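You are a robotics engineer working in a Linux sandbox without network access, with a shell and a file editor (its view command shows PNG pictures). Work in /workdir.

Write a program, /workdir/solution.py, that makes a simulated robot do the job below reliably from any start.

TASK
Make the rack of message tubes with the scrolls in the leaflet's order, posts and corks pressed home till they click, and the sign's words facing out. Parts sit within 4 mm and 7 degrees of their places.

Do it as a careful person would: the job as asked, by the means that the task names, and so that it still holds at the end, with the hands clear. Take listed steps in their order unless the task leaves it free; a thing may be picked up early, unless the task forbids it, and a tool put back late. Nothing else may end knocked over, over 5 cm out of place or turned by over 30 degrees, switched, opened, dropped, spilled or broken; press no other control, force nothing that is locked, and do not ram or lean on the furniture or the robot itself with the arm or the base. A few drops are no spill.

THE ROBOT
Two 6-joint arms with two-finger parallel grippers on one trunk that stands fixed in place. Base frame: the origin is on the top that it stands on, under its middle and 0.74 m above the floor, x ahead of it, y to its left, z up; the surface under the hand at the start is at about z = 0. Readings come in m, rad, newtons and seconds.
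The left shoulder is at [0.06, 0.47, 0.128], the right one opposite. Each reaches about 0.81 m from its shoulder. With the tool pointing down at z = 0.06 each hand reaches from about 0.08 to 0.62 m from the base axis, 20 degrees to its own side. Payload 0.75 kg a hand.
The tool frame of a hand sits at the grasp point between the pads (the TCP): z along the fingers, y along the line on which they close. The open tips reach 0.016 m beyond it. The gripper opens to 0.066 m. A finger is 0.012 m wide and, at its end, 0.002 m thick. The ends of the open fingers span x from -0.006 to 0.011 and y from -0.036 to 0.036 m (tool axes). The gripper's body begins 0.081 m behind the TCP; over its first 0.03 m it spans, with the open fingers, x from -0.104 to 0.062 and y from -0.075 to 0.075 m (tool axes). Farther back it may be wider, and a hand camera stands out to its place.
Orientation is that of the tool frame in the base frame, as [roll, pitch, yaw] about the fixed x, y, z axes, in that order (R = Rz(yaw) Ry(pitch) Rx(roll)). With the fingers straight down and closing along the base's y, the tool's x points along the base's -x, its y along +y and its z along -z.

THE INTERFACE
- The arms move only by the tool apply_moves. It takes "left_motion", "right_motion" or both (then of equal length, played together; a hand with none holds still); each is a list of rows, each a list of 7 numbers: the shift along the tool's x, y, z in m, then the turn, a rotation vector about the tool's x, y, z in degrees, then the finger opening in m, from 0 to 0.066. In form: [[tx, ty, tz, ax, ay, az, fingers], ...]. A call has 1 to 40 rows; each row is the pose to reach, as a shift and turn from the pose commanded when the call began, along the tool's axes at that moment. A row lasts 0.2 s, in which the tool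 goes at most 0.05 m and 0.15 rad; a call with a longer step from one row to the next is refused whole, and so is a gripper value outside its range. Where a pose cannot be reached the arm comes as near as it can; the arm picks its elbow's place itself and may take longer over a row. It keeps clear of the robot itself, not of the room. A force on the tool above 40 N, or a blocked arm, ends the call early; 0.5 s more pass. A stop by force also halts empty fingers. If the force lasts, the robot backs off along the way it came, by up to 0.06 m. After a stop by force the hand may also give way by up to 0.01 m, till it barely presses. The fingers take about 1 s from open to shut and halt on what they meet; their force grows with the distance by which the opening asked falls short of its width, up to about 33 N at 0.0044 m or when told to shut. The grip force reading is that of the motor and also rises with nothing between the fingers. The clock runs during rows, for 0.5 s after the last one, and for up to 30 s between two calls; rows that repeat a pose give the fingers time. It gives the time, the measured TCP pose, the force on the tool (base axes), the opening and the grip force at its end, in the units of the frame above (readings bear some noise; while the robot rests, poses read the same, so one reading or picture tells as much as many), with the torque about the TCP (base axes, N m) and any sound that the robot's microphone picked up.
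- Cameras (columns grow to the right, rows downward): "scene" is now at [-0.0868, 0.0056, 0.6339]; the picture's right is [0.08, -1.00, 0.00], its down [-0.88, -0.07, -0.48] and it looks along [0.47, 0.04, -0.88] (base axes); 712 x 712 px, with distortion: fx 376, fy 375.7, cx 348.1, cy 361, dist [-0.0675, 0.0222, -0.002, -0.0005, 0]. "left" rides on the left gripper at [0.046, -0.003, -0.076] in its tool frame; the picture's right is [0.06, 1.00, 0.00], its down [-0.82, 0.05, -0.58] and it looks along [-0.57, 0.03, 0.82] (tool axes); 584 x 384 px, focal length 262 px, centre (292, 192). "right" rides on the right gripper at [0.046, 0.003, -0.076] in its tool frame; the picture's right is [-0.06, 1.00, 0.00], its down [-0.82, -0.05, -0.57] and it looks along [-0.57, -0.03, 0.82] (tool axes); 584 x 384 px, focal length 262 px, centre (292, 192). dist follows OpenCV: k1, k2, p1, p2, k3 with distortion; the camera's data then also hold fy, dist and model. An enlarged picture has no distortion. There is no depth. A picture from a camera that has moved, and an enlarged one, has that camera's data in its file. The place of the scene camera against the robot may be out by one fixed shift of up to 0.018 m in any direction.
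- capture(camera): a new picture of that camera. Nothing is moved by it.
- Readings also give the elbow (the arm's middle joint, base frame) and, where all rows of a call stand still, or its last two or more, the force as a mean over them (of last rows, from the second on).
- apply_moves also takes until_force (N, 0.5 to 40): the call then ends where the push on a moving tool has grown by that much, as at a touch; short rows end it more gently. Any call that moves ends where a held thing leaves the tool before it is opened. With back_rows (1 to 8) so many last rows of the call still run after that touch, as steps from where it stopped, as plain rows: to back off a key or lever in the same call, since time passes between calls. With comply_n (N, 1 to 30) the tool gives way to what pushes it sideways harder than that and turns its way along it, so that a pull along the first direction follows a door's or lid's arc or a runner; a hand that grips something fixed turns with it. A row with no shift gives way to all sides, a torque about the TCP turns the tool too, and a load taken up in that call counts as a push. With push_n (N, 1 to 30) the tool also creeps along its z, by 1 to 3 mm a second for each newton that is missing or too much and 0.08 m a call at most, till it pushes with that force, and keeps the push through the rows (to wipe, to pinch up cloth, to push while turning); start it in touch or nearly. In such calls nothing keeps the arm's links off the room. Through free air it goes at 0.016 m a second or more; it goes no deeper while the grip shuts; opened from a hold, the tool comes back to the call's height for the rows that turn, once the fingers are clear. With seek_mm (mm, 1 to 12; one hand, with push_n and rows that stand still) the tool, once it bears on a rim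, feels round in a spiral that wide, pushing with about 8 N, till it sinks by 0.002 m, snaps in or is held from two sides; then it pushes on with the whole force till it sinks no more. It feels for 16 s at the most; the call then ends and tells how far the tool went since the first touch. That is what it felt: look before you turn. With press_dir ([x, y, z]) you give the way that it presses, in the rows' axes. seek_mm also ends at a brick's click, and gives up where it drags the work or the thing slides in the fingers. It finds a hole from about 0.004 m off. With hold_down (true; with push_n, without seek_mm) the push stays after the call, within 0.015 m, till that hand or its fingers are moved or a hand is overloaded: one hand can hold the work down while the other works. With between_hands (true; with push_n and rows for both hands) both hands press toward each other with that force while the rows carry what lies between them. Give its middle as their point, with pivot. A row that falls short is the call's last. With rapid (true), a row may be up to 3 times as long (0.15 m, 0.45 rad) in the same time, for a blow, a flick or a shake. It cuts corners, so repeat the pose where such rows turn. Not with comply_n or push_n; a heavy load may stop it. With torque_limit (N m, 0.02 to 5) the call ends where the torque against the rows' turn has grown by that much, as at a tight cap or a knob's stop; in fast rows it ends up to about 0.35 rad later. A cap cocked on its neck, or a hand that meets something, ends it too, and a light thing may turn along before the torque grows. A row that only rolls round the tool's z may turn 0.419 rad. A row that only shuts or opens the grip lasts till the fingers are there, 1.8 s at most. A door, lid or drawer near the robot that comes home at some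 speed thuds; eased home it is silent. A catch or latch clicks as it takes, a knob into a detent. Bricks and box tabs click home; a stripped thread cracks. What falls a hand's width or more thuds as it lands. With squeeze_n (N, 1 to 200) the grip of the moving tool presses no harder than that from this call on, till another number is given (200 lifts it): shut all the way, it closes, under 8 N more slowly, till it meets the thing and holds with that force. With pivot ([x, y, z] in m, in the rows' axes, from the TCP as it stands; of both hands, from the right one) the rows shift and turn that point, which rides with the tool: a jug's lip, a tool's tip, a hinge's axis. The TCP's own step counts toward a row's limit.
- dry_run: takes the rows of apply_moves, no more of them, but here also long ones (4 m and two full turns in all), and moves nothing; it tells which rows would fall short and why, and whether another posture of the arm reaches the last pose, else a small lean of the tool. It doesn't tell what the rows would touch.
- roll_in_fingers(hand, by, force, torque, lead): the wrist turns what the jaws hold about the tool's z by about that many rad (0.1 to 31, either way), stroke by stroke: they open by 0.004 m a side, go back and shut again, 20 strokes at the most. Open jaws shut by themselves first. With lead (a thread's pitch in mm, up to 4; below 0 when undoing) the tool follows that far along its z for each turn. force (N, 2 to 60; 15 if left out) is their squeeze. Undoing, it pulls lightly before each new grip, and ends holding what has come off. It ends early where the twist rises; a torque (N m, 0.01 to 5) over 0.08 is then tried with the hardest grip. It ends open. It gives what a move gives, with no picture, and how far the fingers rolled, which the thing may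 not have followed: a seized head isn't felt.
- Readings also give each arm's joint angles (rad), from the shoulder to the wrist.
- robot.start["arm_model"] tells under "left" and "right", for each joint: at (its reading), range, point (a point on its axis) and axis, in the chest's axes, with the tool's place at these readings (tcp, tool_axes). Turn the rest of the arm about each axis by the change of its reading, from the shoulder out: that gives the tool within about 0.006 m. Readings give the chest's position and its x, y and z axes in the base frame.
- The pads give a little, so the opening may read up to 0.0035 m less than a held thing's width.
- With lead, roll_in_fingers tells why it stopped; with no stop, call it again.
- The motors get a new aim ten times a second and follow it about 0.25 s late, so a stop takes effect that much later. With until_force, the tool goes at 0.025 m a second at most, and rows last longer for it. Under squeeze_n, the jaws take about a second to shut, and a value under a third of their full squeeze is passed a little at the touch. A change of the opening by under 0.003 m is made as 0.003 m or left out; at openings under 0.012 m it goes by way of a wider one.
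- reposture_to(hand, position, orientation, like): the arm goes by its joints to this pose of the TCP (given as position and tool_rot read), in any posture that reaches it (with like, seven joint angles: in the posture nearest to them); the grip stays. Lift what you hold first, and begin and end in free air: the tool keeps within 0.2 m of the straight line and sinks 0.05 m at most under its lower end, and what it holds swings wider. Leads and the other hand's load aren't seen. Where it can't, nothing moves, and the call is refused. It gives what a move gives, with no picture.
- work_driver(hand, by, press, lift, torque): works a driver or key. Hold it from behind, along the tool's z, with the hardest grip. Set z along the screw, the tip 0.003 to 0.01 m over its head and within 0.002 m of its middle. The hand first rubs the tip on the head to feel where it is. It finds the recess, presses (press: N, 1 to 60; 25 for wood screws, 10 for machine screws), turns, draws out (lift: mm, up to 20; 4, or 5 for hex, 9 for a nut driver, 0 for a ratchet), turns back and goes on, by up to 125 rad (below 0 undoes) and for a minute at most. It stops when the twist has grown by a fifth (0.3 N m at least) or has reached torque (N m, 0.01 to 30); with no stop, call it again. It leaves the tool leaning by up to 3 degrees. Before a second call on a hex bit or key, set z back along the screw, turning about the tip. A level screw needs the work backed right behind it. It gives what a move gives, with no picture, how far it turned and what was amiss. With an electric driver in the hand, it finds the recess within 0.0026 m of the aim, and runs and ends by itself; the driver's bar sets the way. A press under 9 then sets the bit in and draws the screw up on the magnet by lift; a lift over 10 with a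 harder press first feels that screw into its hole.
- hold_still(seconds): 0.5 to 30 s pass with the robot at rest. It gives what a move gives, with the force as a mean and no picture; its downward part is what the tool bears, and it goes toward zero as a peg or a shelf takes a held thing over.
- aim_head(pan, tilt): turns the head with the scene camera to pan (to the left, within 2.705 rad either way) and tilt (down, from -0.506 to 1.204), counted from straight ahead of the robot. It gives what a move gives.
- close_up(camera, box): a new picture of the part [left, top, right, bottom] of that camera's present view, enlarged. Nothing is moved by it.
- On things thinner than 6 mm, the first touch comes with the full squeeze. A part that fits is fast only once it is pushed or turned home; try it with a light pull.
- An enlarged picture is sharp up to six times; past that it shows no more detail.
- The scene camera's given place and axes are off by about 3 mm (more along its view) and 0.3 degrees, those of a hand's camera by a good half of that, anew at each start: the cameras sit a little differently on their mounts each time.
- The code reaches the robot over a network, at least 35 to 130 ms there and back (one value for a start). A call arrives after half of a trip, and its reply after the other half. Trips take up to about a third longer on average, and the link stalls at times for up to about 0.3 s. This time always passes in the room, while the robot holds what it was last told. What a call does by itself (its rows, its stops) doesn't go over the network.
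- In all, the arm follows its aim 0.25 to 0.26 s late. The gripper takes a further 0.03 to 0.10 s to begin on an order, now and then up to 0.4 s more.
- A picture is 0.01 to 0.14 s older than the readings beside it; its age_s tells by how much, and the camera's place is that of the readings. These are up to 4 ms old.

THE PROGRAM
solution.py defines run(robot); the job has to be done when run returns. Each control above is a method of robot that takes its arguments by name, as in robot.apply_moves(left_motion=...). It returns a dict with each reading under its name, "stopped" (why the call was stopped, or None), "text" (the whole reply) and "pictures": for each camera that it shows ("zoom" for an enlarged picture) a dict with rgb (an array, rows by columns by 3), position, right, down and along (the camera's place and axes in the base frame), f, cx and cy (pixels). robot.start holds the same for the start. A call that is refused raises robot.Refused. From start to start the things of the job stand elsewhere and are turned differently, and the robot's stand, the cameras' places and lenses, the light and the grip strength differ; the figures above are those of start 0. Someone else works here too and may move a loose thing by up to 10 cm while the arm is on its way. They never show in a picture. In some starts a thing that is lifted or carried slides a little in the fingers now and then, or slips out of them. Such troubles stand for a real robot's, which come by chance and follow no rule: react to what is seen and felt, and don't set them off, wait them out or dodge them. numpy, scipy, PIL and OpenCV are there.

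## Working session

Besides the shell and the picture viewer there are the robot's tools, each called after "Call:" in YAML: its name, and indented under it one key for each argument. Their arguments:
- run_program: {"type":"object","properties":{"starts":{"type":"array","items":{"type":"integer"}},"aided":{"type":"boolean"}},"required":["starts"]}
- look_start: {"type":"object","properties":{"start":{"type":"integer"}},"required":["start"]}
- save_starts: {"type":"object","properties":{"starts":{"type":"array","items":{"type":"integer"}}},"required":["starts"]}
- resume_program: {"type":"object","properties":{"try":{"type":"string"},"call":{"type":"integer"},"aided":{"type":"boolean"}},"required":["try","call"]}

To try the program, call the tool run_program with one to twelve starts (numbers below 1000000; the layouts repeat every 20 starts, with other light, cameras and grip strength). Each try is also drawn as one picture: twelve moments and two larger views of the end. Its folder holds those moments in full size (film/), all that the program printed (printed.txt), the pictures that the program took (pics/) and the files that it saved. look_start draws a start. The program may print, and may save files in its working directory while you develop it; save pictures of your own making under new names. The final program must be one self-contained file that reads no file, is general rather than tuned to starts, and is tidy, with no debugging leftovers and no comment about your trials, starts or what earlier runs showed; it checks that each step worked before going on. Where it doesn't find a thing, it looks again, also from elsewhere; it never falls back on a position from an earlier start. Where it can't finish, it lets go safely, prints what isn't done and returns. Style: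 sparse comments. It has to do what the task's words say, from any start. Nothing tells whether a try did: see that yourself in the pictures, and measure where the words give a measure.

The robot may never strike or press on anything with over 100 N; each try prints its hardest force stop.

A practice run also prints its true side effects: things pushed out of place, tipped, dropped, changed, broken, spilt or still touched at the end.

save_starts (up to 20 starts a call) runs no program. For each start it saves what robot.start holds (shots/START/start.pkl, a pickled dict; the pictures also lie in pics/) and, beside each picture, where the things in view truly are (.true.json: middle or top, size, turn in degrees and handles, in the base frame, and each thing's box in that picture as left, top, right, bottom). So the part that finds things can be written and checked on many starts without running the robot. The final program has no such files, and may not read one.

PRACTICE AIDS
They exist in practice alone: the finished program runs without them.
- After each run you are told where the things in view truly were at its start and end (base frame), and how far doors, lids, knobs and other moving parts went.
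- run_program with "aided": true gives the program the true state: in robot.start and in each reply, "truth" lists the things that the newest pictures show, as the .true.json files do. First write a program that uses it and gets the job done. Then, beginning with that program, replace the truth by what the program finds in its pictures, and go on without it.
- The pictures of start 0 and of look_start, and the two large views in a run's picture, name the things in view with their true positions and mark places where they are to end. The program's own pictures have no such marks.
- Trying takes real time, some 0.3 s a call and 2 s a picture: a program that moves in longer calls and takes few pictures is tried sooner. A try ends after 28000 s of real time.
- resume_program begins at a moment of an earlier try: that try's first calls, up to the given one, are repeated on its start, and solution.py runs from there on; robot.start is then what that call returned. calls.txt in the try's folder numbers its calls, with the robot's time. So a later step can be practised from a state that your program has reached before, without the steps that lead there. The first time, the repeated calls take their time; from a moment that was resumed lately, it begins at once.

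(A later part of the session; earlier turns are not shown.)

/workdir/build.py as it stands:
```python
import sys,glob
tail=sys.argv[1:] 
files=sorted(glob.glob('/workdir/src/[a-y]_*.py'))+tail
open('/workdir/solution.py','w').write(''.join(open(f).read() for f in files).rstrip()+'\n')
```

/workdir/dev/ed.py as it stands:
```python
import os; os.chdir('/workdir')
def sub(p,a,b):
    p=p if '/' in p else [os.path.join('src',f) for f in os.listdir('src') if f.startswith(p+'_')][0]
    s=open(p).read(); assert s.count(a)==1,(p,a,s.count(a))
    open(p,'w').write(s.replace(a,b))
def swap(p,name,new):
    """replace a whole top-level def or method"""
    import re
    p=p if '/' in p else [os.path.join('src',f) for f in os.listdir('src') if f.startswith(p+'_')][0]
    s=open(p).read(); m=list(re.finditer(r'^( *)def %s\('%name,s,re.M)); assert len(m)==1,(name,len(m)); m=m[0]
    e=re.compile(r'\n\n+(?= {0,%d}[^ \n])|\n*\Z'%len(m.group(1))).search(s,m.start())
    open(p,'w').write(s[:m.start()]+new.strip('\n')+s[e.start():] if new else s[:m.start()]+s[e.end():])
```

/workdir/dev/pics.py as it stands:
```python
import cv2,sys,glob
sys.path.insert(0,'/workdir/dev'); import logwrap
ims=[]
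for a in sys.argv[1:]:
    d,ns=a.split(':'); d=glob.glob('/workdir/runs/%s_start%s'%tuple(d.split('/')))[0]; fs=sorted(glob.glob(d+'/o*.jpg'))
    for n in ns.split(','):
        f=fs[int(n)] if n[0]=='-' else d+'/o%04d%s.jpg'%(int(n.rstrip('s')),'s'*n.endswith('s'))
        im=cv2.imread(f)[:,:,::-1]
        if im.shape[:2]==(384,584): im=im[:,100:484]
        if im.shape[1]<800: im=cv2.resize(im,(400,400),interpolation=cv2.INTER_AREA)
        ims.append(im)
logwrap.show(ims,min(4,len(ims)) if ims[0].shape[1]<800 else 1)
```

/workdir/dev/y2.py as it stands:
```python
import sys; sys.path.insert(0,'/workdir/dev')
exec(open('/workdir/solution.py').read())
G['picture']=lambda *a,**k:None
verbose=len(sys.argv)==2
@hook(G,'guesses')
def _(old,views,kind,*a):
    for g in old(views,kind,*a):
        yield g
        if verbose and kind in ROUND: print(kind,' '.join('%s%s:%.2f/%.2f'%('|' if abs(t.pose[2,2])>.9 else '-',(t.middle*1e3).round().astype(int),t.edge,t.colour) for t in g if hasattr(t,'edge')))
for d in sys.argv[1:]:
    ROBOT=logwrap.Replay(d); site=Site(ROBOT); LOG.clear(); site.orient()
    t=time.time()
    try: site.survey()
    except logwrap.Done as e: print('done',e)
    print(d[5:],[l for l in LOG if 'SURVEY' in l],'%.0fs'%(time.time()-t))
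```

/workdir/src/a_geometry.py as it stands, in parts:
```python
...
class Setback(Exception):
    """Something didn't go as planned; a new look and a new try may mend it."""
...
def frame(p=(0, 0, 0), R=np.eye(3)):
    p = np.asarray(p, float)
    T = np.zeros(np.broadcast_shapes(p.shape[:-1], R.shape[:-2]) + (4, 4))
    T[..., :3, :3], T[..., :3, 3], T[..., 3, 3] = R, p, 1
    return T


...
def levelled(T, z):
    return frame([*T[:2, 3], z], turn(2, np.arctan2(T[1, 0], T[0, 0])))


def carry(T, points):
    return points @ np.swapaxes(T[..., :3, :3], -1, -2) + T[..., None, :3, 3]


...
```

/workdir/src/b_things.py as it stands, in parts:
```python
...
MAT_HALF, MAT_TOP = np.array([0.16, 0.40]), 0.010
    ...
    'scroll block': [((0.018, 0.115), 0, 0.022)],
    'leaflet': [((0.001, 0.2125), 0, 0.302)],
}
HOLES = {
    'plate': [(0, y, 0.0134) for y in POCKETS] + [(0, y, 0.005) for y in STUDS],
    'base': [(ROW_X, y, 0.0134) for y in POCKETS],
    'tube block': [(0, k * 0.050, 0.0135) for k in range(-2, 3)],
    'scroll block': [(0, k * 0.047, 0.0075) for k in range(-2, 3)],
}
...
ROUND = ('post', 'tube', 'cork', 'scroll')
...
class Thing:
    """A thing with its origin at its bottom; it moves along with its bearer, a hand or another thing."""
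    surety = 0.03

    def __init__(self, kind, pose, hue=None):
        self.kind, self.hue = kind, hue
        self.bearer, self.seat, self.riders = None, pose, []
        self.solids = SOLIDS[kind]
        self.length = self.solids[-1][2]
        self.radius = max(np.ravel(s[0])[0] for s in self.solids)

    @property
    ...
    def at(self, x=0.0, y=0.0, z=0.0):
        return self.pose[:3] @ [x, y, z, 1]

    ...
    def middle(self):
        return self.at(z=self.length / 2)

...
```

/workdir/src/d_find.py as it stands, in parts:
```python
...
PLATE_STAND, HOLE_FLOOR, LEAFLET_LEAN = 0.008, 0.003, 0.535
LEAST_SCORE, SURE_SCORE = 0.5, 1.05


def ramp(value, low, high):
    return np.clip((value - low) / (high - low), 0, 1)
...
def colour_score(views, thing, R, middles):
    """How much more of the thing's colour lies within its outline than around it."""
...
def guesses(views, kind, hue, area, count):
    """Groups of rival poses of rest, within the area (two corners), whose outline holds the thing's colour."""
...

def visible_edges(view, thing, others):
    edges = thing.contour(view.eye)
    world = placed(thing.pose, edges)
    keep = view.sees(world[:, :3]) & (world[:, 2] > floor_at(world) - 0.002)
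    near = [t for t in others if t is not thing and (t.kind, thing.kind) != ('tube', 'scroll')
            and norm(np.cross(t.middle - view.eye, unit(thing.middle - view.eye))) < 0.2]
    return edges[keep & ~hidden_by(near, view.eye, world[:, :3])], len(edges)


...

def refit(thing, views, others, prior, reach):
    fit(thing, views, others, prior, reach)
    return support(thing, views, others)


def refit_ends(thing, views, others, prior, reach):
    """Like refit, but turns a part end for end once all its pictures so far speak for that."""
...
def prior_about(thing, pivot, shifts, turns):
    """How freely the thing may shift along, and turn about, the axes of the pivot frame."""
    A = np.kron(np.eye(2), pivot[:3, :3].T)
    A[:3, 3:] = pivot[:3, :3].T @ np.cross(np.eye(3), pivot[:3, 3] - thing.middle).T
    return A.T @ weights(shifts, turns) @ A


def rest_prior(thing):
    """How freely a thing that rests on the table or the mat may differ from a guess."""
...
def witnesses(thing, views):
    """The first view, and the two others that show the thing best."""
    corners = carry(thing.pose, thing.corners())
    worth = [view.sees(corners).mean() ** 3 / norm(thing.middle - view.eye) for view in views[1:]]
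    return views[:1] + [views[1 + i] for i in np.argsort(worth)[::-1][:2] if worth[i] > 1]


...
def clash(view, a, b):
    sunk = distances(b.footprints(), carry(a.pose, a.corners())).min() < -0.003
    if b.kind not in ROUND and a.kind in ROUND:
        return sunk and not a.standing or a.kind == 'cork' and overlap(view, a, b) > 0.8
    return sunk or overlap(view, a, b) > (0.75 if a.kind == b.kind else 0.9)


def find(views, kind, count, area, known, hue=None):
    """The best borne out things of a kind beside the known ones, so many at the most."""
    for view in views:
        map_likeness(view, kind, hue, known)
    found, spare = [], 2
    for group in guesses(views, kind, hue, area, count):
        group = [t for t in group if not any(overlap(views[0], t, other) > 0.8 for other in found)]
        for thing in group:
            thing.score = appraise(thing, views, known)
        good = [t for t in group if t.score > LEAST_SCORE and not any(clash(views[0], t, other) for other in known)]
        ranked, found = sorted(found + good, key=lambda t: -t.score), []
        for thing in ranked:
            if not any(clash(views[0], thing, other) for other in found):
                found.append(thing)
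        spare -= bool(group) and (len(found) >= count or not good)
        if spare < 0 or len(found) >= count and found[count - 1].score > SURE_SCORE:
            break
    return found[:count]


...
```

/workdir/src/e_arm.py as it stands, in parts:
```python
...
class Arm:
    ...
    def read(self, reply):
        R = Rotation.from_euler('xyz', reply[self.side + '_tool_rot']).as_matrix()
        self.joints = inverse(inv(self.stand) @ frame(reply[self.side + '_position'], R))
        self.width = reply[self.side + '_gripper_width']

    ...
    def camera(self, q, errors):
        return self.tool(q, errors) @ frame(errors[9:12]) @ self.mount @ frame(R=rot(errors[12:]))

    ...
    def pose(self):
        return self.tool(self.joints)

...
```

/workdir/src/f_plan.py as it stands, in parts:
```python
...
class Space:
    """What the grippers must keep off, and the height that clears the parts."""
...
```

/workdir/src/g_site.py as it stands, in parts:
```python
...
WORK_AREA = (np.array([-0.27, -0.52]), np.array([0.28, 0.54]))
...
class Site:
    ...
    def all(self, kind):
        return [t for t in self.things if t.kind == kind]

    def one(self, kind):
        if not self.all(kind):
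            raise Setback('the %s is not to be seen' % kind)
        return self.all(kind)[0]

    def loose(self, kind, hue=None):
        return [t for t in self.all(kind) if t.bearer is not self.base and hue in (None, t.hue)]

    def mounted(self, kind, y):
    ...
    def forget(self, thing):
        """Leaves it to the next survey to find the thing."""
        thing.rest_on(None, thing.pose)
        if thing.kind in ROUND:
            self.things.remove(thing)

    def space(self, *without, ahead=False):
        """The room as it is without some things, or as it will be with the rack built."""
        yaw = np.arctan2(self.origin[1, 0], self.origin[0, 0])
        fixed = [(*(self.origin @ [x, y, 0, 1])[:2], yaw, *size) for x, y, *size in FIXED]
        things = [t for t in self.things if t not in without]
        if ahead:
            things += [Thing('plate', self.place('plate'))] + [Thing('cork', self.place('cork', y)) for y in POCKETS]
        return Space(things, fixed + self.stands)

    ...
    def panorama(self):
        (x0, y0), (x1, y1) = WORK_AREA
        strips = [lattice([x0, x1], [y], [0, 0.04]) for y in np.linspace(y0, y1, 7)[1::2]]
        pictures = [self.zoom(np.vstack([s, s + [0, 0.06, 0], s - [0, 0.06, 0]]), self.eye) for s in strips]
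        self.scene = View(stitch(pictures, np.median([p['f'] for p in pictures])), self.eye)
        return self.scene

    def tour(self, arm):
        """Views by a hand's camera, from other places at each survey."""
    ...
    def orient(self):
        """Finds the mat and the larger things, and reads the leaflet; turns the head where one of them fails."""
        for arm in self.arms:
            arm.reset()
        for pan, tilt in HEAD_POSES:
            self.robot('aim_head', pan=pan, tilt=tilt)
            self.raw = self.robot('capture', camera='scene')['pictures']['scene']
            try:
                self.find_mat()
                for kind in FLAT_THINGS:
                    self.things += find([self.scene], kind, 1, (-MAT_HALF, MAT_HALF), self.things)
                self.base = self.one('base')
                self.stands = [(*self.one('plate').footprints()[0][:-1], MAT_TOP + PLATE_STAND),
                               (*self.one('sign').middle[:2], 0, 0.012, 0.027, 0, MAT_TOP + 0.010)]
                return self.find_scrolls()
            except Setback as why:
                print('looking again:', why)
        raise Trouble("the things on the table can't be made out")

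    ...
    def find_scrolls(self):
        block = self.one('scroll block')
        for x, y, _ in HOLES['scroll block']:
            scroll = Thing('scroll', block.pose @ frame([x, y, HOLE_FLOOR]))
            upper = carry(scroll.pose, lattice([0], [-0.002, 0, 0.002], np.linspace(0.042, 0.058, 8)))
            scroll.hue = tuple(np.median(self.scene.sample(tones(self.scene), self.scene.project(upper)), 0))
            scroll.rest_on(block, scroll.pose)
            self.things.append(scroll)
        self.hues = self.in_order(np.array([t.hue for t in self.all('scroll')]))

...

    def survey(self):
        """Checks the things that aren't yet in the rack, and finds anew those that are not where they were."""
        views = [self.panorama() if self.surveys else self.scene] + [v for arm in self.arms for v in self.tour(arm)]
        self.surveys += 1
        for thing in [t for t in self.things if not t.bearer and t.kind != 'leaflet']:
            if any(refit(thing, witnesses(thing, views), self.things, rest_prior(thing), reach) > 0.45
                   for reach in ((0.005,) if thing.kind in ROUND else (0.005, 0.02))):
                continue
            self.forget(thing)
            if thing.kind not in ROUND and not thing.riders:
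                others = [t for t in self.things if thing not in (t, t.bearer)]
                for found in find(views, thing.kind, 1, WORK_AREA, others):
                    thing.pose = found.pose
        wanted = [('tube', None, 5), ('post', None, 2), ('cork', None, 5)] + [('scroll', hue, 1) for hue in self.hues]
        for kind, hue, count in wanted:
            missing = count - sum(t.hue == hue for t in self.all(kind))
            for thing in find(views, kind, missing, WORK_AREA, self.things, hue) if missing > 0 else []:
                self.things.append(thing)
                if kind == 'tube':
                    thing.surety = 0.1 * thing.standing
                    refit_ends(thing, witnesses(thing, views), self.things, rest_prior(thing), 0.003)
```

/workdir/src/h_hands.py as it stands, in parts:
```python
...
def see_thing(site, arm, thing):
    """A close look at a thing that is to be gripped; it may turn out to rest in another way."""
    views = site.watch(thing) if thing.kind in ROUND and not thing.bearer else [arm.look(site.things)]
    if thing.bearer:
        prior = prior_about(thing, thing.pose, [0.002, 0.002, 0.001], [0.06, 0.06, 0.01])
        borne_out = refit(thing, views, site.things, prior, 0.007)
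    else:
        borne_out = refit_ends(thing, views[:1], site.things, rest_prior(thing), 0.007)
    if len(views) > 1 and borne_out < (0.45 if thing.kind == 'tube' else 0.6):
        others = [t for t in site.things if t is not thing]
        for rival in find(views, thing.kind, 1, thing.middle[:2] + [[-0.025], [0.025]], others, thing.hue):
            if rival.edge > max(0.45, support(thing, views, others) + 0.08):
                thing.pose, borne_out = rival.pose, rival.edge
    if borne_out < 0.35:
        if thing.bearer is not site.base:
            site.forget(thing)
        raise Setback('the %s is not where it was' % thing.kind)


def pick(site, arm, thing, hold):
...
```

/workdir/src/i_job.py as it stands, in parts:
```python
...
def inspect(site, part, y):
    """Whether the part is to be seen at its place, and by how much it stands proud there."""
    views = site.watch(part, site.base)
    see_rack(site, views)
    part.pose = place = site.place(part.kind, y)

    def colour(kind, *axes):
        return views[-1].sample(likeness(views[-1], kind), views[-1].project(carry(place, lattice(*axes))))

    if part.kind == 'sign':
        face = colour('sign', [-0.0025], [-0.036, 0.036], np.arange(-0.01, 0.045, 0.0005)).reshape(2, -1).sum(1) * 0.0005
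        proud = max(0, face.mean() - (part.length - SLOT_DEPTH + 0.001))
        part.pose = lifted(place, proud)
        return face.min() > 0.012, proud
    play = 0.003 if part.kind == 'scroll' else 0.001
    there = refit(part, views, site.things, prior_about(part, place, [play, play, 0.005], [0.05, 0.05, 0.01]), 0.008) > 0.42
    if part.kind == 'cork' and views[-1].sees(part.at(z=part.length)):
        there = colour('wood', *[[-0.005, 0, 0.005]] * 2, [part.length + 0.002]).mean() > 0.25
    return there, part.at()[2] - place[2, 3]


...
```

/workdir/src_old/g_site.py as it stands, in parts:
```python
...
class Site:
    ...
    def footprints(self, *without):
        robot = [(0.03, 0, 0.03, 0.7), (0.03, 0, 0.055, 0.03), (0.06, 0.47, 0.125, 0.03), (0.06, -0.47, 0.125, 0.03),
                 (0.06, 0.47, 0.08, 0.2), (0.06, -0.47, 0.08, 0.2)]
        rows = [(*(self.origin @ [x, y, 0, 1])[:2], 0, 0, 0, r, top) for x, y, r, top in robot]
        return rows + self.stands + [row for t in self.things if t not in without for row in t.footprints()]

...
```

```bash
cd /workdir && sed -n '71,112p' runs/021_start14/notes.txt | cut -c1-160; grep -m1 SURVEY runs/021_start14/notes.txt;  python3 dev/pics.py 021/14:117,117s,123,129
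```

```text
[93] STEP 2 post -0.11
[93] PLAN post cost 8 left from [-185.4   95.9    4.4] up -0.0 pitch -90 (array([-37.5, 191.7,  19. ]), 0) cpu 1.4
[97]   fit post r7 [-2.   5.2  2.1 -2.2  0.5 -3.5] 0.851 unlocated
[97]   fit post r7 [-2.   5.3  2.2  0.7 -0.2 -3.6] 0.79 unlocated
[97] ENDS post up -0.0 0.03 0.0906 
[100]   sink 1 [-0.1  0.6 -0.2  2.2  1.7  3.7] push 0.1 snap
[101]   grip 0 16.3
[106]   fit post r4 [ 2.  -0.5  0.6 -2.5  1.4  2.6] 0.668 
[106]   fit post r12 [  0.4   0.8  -1.9  55.9 -31.9  -3.6] 0.628 
[109]   sink 2 [-0.8  0.2  2.8  6.1 -1.2 -2.6] push 5.3 snap
[109] LETGO post [ 0.   0.  -1.2]
[111]   grip 28 28.3
[112] PLAN post cost 4.54 right from [-50.8 170.2  19. ] up 0.0 pitch -45 (array([-220., -140.,    0.]), 1) cpu 0.9
[117]   fit post r7 [ -1.2   3.2  -0.3  -0.1   0.1 -34.2] 0.249 unlocated
[117]   fit post r7 [ -2.1   1.   -0.    0.1  -0.1 -23.2] 0.281 unlocated
[117] ENDS post up 0.0 0.0906 0.0584 
[117] SETBACK the post lies otherwise than it seemed
[118] PLAN post cost 7.53 left from [-56.1 166.4  18.6] up -0.0 pitch 90 (array([-87.5, 271.7,  19. ]), 0) cpu 1.2
[123]   fit post r7 [  4.    3.5   0.1   0.4  -0.2 -11.5] 0.452 
[123]   fit post r7 [  2.7   1.7   0.1   0.1  -0.1 -14.1] 0.388 
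[123] ENDS post up 0.0 0.0584 0.122 
[123] SETBACK the post lies otherwise than it seemed
[124] PLAN post cost 4.58 right from [-52.6 169.1  18.9] up -0.0 pitch -45 (array([-220., -140.,    0.]), 1) cpu 0.9
[129]   fit post r7 [ -2.4  -0.2  -0.2   0.7  -0.4 -16.9] 0.36 unlocated
[129]   fit post r7 [ -1.9   0.3  -0.3   0.1  -0.1 -11.6] 0.353 unlocated
[129] ENDS post up -0.0 0.122 0.129 
[132]   sink 1 [-0.4  0.  -0.7  2.5  2.3 -2.1] push -0.3 snap
[133]   grip 0 16.1
[138]   fit post r4 [ -0.4  -2.3   0.7 -11.4  -3.9  -0. ] 0.359 
[138]   fit post r12 [ -0.7  -1.5  -3.4   9.6 -16.8   0.2] 0.492 
[138]   fit post r12 [  -0.9   -1.5   -2.5 -100.7   19.2   -0.4] 0.312 
[138]   fit post r12 [-0.1 -1.5 -2.5 46.8 -7.9  0.1] 0.266 
[138]   fit post r12 [ -0.6  -0.1   0.2 -90.8  18.5   1.2] 0.273 
[138]   fit post r12 [ -0.2  -1.8  -3.5 309.2 -54.5   1.7] 0.368 
[139]   sink 0 [-1.2 -0.8  6.3  5.   1.6  4.4] push 4.4 snap
[139] LETGO post [0.  0.  2.3]
[141]   grip 28 28.1
[142] PLAN post cost 0.316 right from [-221.2 -140.8   25. ] up 1.0 pitch 0 goal cpu 0.1
[146]   fit post r7 [-0.8 -2.8 -0.4  2.5  0.4 -0. ] 0.815 
[149]   sink 1 [-0.  -1.1  0.3 -2.1  3.2 -2.1] push 1.2 snap
[150]   grip 0 16.6
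[155]   fit post r4 [-1.3 -0.1 -0.6 -3.1  7.3  0. ] 0.767 
[40] SURVEY t[132 275  53]:0.99 t[-25 238  50]:0.97 t[  2 300  50]:0.95 t[140 182  52]:0.94 t[138 -43  51]:0.88 p[-125  168   19]:1.31 p[-185   96    4]:1.12 c[ 130 -163   20]:1.32 c[138 393  20]:1.15 c[  99 -446   11]:1.09 c[ 18 213  21]:1.08 c[ 25 383  20]:1.05[ WARN:0@0.012] global loadsave.cpp:275 findDecoder imread_('/workdir/runs/021_start14/o0117s.jpg'): can't open/read file: check file path/integrity
Traceback (most recent call last):
  File "/workdir/dev/pics.py", line 8, in <module>
    im=cv2.imread(f)[:,:,::-1]
       ~~~~~~~~~~~~~^^^^^^^^^^
TypeError: 'NoneType' object is not subscriptable
```

View /workdir/v/a.png

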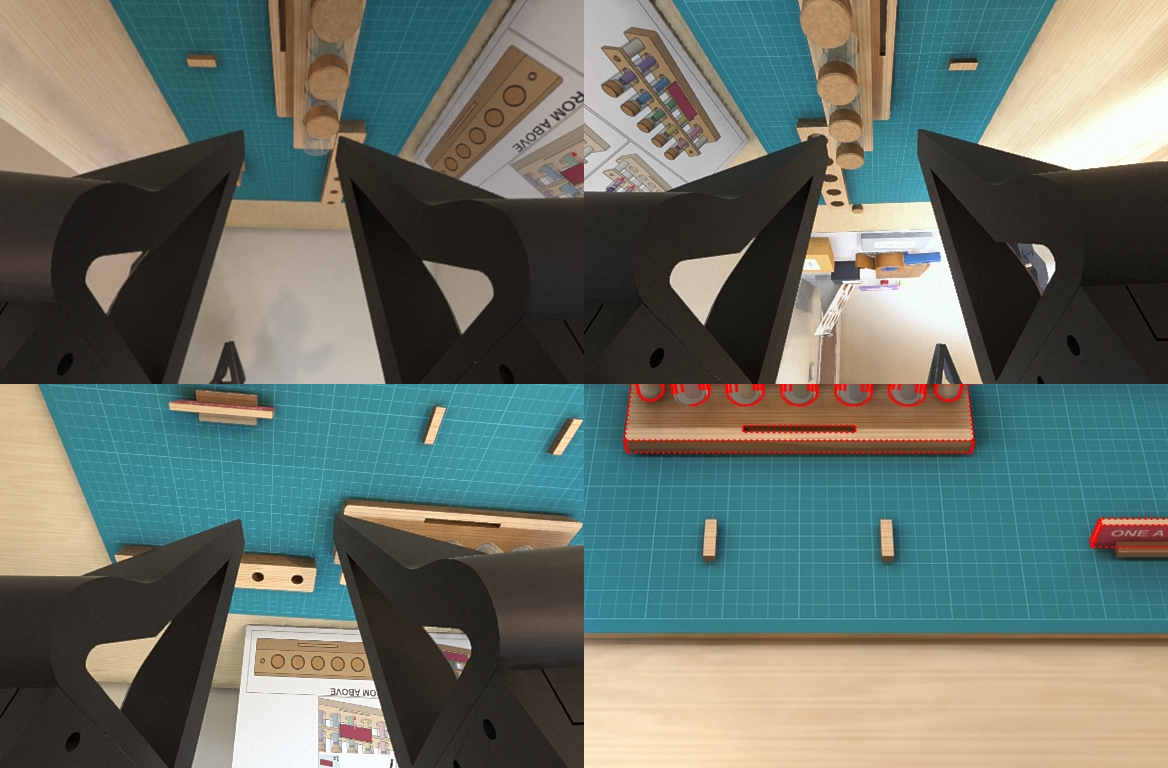

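```bash
cd /workdir && export OMP_NUM_THREADS=1; python3 dev/pics.py 021/14:117,123,129,138,138s,146,106,106s
```

```text
(no output)
```

View /workdir/v/a.png

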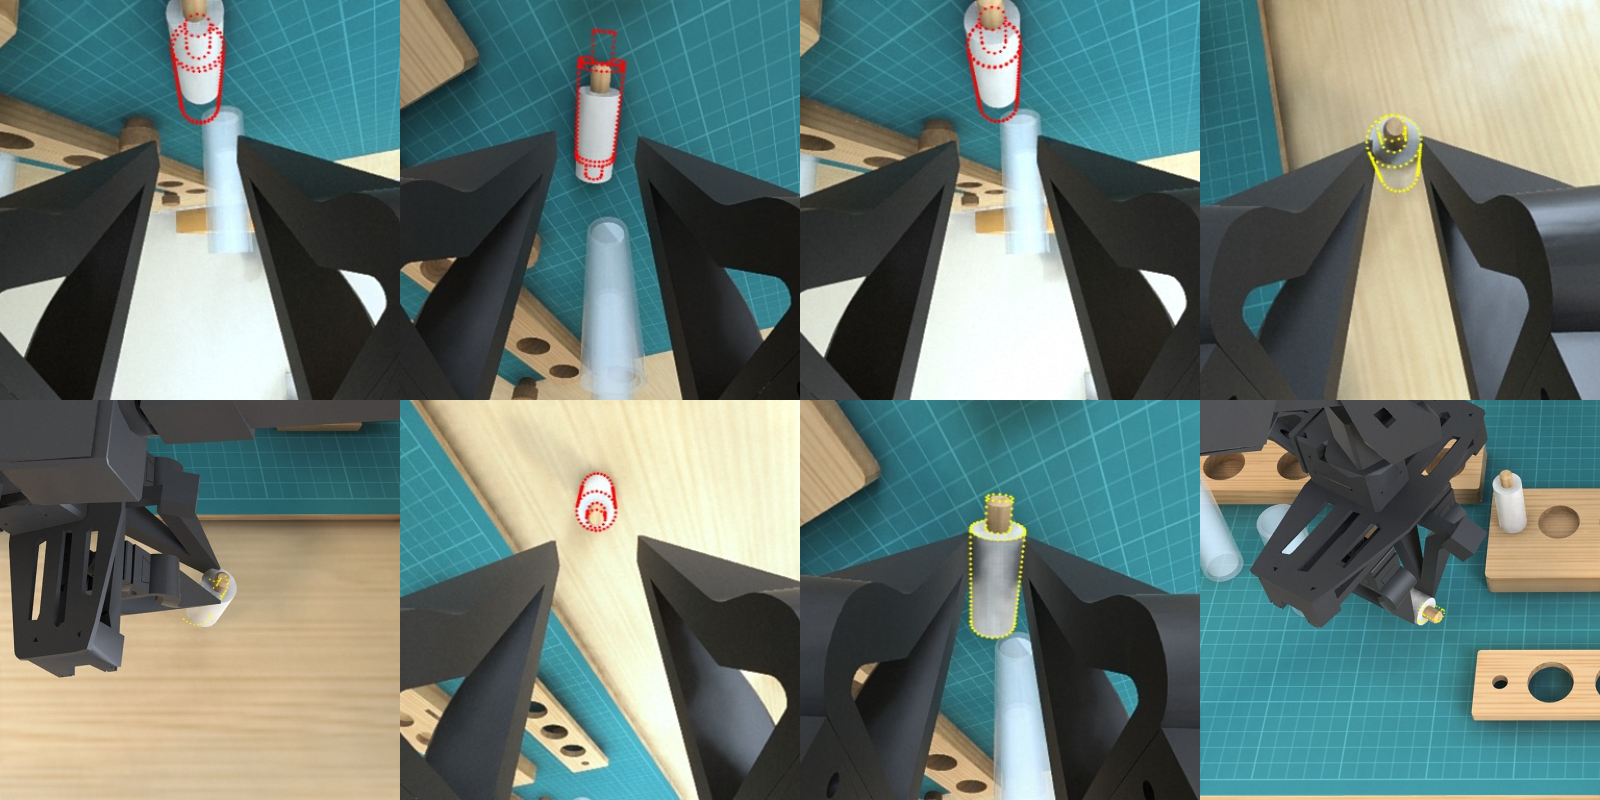

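```bash
cd /workdir && export OMP_NUM_THREADS=1 OPENBLAS_NUM_THREADS=1 && cp -r src src_bak_021 && cat > /tmp/e.py <<'E'
exec(open('/workdir/dev/ed.py').read())
sub('b',"""    'leaflet': [((0.001, 0.2125), 0, 0.302)],
""","""    'leaflet': [((0.001, 0.2125), 0, 0.302)],
    'plate stand': [((0.015, 0.004), 0, 0.008)],
    'sign stand': [((0.012, 0.026), 0, 0.010)],
""")
sub('b',"    surety = 0.03\n","    surety, doubtful = 0.03, False\n")
sub('d',"LEAST_SCORE, SURE_SCORE = 0.5, 1.05\n","""LEAST_SCORE, SURE_SCORE = 0.5, 1.05
# Glass shows weaker edges and colour than the other parts.
GLASS_SHARE = 0.78
""")
sub('d','''def visible_edges(''','''def in_block(kind, hue, known):
    """Such things as they would stand in the holes of their block."""
    return [Thing(kind, block.pose @ frame([x, y, HOLE_FLOOR]), hue)
            for block in known if block.kind == kind + ' block' for x, y, _ in HOLES[block.kind]]


def visible_edges(''')
sub('d','''def refit(thing''','''def enough(thing, level):
    return level * (GLASS_SHARE if thing.kind == 'tube' else 1)


def refit(thing''')
sub('d',"""    found, spare = [], 2
    for group in guesses(views, kind, hue, area, count):
""","""    housed = [t for t in in_block(kind, hue, known) if (area[0] < t.at()[:2]).all() and (t.at()[:2] < area[1]).all()
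              and colour_score(views, t, t.pose[:3, :3], t.middle[None])[0] > 0.15]
    found, spare = [], 2 + bool(housed)
    for group in itertools.chain([housed], guesses(views, kind, hue, area, count)):
""")
sub('g','''        return [t for t in self.all(kind) if t.bearer is not self.base and hue in (None, t.hue)]
''','''        """The parts at hand; doubtful ones count only after another search has found no better."""
        things = [t for t in self.all(kind) if t.bearer is not self.base and hue in (None, t.hue)]
        return [t for t in things if not t.doubtful] or things * (self.attempt > 0)
''')
sub('g',"things = [t for t in self.things if t not in without]","things = [t for t in self.things if t not in without] + self.stands")
sub('g',"return Space(things, fixed + self.stands)","return Space(things, fixed)")
sub('g',"""                self.stands = [(*self.one('plate').footprints()[0][:-1], MAT_TOP + PLATE_STAND),
                               (*self.one('sign').middle[:2], 0, 0.012, 0.027, 0, MAT_TOP + 0.010)]
""","""                self.stands = [Thing(kind + ' stand', levelled(self.one(kind).pose @ frame([0, y, 0]), MAT_TOP))
                               for kind, y in (('plate', -0.06), ('plate', 0.06), ('sign', 0))]
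""")
sub('g','''        block = self.one('scroll block')
        for x, y, _ in HOLES['scroll block']:
            scroll = Thing('scroll', block.pose @ frame([x, y, HOLE_FLOOR]))
''','''        block = self.one('scroll block')
        for scroll in in_block('scroll', None, [block]):
''')
s=open('/workdir/src/g_site.py').read()
i=s.index('    def survey(self):')
s=s[:i]+'''    def survey(self):
        """Checks the things that aren't yet in the rack, and finds anew those that are not where they were."""
        views = [self.panorama() if self.surveys else self.scene] + [v for arm in self.arms for v in self.tour(arm)]
        self.surveys += 1
        for thing in [t for t in self.things if not t.bearer and t.kind != 'leaflet']:
            if not thing.doubtful and any(
                    refit(thing, witnesses(thing, views), self.things, rest_prior(thing), reach) > enough(thing, 0.45)
                    for reach in ((0.005,) if thing.kind in ROUND else (0.005, 0.02))):
                continue
            self.forget(thing)
            if thing.kind not in ROUND and not thing.riders:
                others = [t for t in self.things if thing not in (t, t.bearer)]
                for found in find(views, thing.kind, 1, WORK_AREA, others):
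                    thing.pose = found.pose
        for kind, hue, count in [('tube', None, 5), ('post', None, 2), ('cork', None, 5)] + [('scroll', h, 1) for h in self.hues]:
            self.search(views, kind, hue, count - sum(t.hue == hue for t in self.all(kind)))

    def search(self, views, kind, hue, missing):
        """Looks for missing parts in one view after the other, as one may be hidden from the scene camera."""
        weak = []
        for lead in views:
            order = [lead] + [view for view in views if view is not lead]
            for thing in find(order, kind, missing, WORK_AREA, self.things + self.stands, hue) if missing > 0 else []:
                thing.doubtful = thing.score < enough(thing, TRUSTED_SCORE)
                (weak if thing.doubtful else self.things).append(thing)
                missing -= not thing.doubtful
                if kind == 'tube':
                    thing.surety = 0.1 * thing.standing
                    refit_ends(thing, witnesses(thing, order), self.things, rest_prior(thing), 0.003)
        for thing in sorted(weak, key=lambda t: -t.score):
            if missing > 0 and not any(clash(views[0], thing, other) for other in self.things):
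                self.things.append(thing)
                missing -= 1


'''
open('/workdir/src/g_site.py','w').write(s)
sub('d',"LEAST_SCORE, SURE_SCORE = 0.5, 1.05","LEAST_SCORE, TRUSTED_SCORE, SURE_SCORE = 0.5, 0.92, 1.05")
sub('h',"""borne_out < (0.45 if thing.kind == 'tube' else 0.6):
        others = [t for t in site.things if t is not thing]""","""borne_out < enough(thing, 0.6):
        others = [t for t in site.things + site.stands if t is not thing]""")
sub('h',"    if borne_out < 0.35:\n","    if borne_out < enough(thing, 0.5 if thing.doubtful else 0.4):\n")
sub('h',"""        raise Setback('the %s is not where it was' % thing.kind)
""","""        raise Setback('the %s is not where it was' % thing.kind)
    thing.doubtful = False
""")
sub('i',"""    there = refit(part, views, site.things, prior_about(part, place, [play, play, 0.005], [0.05, 0.05, 0.01]), 0.008) > 0.42
""","""    prior = prior_about(part, place, [play, play, 0.005], [0.05, 0.05, 0.01])
    there = refit(part, views, site.things, prior, 0.008) > enough(part, 0.44)
""")
E
python3 /tmp/e.py && head -12 src/a_geometry.py && grep -n "def levelled" -A6 src/a_geometry.py
```

```text
"""Builds the rack of message tubes that the leaflet shows.

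All poses are in the frame of the cutting mat (origin on the table under its middle). The mat's
printed grid tells where each camera truly is, and the hand cameras so calibrate the arms.
"""
import copy

import cv2
import numpy as np
from numpy.linalg import inv, norm
from scipy.optimize import linear_sum_assignment
from scipy.spatial.transform import Rotation
71:def levelled(T, z):
72-    return frame([*T[:2, 3], z], turn(2, np.arctan2(T[1, 0], T[0, 0])))
73-
74-
75-def carry(T, points):
76-    return points @ np.swapaxes(T[..., :3, :3], -1, -2) + T[..., None, :3, 3]
77-
```

```bash
cd /workdir && export OMP_NUM_THREADS=1 OPENBLAS_NUM_THREADS=1 && grep -n "copy\." src/*.py | cut -c1-140; cat > /tmp/e.py <<'E'
exec(open('/workdir/dev/ed.py').read())
sub('a',"import copy\n","import copy\nimport itertools\n")
sub('h',"rival.edge > max(0.45, support","rival.edge > max(enough(thing, 0.5), support")
E
python3 /tmp/e.py && python3 build.py dev/devtail.py && (python3 dev/y2.py runs/021_start1[2345] runs/020_start1[01] > /tmp/o1 2>&1 & python3 dev/y2.py runs/019_start[0-8] > /tmp/o2 2>&1; wait); cat /tmp/o1 /tmp/o2 | sed -E 's/\[ *(-?[0-9]+) +(-?[0-9]+) +(-?[0-9]+)\]/(\1,\2,\3)/g'
```

```text
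src/c_view.py:81:        view = copy.copy(self)
021_start12 ['[40] SURVEY t(-26,361,53):0.98 t(94,108,52):0.95 t(130,213,53):0.91 t(73,259,56):0.76 t(158,315,53):0.74 p(-76,346,19):1.23 p(-75,387,19):1.18 c(34,-388,20):1.39 c(-4,-178,20):1.37 c(97,14,20):1.36 c(120,384,21):1.30 c(35,414,10):1.21'] 12s
021_start13 ['[40] SURVEY t(-31,351,53):1.04 t(133,125,52):0.98 t(30,182,53):0.95 t(22,381,53):0.83 t(147,295,53):0.84 p(-55,211,19):1.23 p(-204,-21,9):1.07 c(143,246,20):1.40 c(-15,180,20):1.38 c(114,395,20):1.37 c(-14,-168,20):1.32 c(147,-340,20):1.26'] 11s
021_start14 ['[40] SURVEY t(-29,236,53):1.19 t(-2,298,53):1.16 t(136,-43,52):1.01 t(132,275,53):0.99 t(140,182,52):0.94 p(-125,168,19):1.31 p(-187,96,9):1.15 c(130,-163,20):1.32 c(25,383,20):1.32 c(19,213,20):1.30 c(138,393,20):1.21 c(99,-446,11):1.08'] 9s
021_start15 ['[40] SURVEY t(-19,188,52):1.13 t(126,314,52):0.96 t(142,455,11):0.95 t(-33,450,13):0.91 t(141,115,53):0.89 p(-159,226,20):1.26 p(-180,292,12):1.23 c(144,237,20):1.36 c(137,-213,20):1.33 c(6,-378,20):1.32 c(-47,305,20):1.29 c(30,215,20):1.15'] 8s
020_start10 ['[40] SURVEY t(11,271,53):1.12 t(108,33,52):1.04 t(-3,386,52):0.97 t(136,327,53):0.95 t(137,201,52):0.93 p(-117,179,19):1.34 p(-152,72,19):1.25 c(91,-95,20):1.35 c(142,-44,20):1.34 c(122,253,20):1.32 c(22,-318,20):1.32 c(136,392,20):1.11'] 10s
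020_start11 ['[40] SURVEY t(-32,189,53):1.17 t(4,316,53):1.15 t(128,-8,53):1.09 t(158,337,53):0.94 t(152,279,53):0.93 p(-86,165,19):1.28 p(-149,-114,19):1.21 c(112,88,20):1.34 c(-18,-340,20):1.32 c(19,253,20):1.31 c(124,-73,20):1.27 c(88,414,10):1.12'] 9s
019_start0 ['[40] SURVEY t(31,283,53):1.13 t(142,459,12):0.94 t(116,157,52):0.91 t(110,328,53):0.91 t(144,103,53):0.76 p(-180,92,11):1.16 p(-95,372,19):1.15 c(-6,-167,20):1.33 c(148,264,20):1.33 c(24,330,20):1.26 c(124,40,20):1.25 c(43,-411,12):1.06'] 9s
019_start2 ['[40] SURVEY t(118,-30,52):1.03 t(128,234,53):0.97 t(132,127,53):0.90 t(14,451,11):0.83 t(28,240,53):0.95 p(-148,-51,19):1.29 p(-173,0,14):1.26 c(97,-114,20):1.35 c(21,319,20):1.35 c(32,159,20):1.31 c(145,387,20):1.25 c(-4,-443,10):1.18'] 9s
019_start3 ['[40] SURVEY t(-40,293,53):1.06 t(125,398,53):0.96 t(82,104,53):0.93 t(220,287,12):0.85 t(126,99,52):0.72 p(-127,304,19):1.30 p(-151,87,19):1.28 c(17,177,21):1.34 c(-19,361,20):1.33 c(131,8,20):1.33 c(27,275,20):1.31 c(2,-410,10):1.26'] 10s
019_start4 ['[40] SURVEY t(87,-64,52):1.05 t(139,299,53):1.01 t(142,362,53):0.95 t(6,387,52):0.94 t(-1,166,52):0.92 p(-182,272,9):1.25 p(-194,197,8):1.24 c(114,256,20):1.32 c(147,-361,20):1.31 c(111,19,20):1.26 c(139,157,20):1.26 c(70,419,13):0.93'] 9s
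019_start5 ['[40] SURVEY t(138,-7,52):1.05 t(145,76,53):1.04 t(-35,354,53):1.04 t(18,381,53):0.92 t(213,393,10):0.91 p(-177,224,10):1.30 p(-141,302,19):1.28 c(17,-195,20):1.39 c(98,123,20):1.32 c(-12,244,20):1.32 c(29,314,20):1.26 c(93,-393,20):1.20'] 8s
019_start6 ['[40] SURVEY t(-29,262,52):1.21 t(93,-31,53):1.13 t(128,178,52):0.98 t(154,302,53):0.96 t(48,453,7):0.84 p(-186,-7,9):1.13 p(-180,-72,8):1.07 c(143,249,20):1.36 c(81,59,20):1.33 c(122,-191,20):1.25 c(78,-392,20):1.17 c(-28,416,13):1.12'] 9s
019_start7 ['[40] SURVEY t(-26,255,53):1.11 t(-49,347,52):1.07 t(154,345,54):0.94 t(72,211,56):0.91 t(137,-140,53):0.84 p(-165,279,17):1.28 p(-115,351,19):1.26 c(18,-178,21):1.40 c(146,181,20):1.35 c(8,-397,20):1.33 c(111,264,20):1.30 c(203,259,10):1.24'] 9s
019_start8 ['[40] SURVEY t(-1,284,53):1.21 t(126,325,53):1.00 t(123,123,52):0.93 t(127,-144,53):0.91 t(17,452,12):0.81 p(-83,353,19):1.34 p(-53,161,19):1.28 c(138,231,20):1.34 c(129,-6,20):1.32 c(139,-60,20):1.31 c(7,-343,20):1.30 c(138,380,20):1.16'] 8s
```

```bash
cd /workdir && export OMP_NUM_THREADS=1 OPENBLAS_NUM_THREADS=1 && cat >> dev/y2.py <<'E'
    T={}
    for l in ROBOT.log[:ROBOT.i+1]:
        tr=l[2].get('truth') or []
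        for t in (tr.get('things',[]) if isinstance(tr,dict) else tr):
            k=[k for k in ('tube','post','cork') if t['name'].endswith(k) or t['name'].startswith(k+' s')]
            if k and 'centre' in t: T[tuple(t['centre'])]=k[0]
    for c,k in T.items():
        p=carry(site.origin,np.array([c]))[0]; e=min(norm(t.middle-p) for t in site.all(k))
        if e>.009: print('   MISS',k,p*1e3,e*1e3)
    print('   truths',len(T))
E
python3 dev/y2.py runs/019_start[34] runs/021_start15 | grep -v SURVEY
```

```text
   MISS tube [118.9  92.8  53. ] 9.08389855292179
   truths 9
   MISS post [-202.7  192.8    9. ] 9.747136187255977
   MISS post [-189.8  267.8    9. ] 9.062346593566339
   MISS cork [ 61.  411.1  13. ] 11.410210417400117
   truths 9
   MISS tube [116.4 311.1  53. ] 10.074816300530365
   MISS tube [131.2 451.   12. ] 11.861266907503222
   MISS tube [130.2 112.   53. ] 11.045632584185327
   MISS tube [-29.3 185.9  53. ] 10.64121206806314
   MISS post [-189.8  290.8   13. ] 9.836330762209979
   MISS post [-169.1  224.7   19. ] 10.33375359807483
   MISS cork [-56.7 303.   21. ] 9.63876168635473
   MISS cork [134.9 234.   21. ] 9.938141276373146
   truths 9
```

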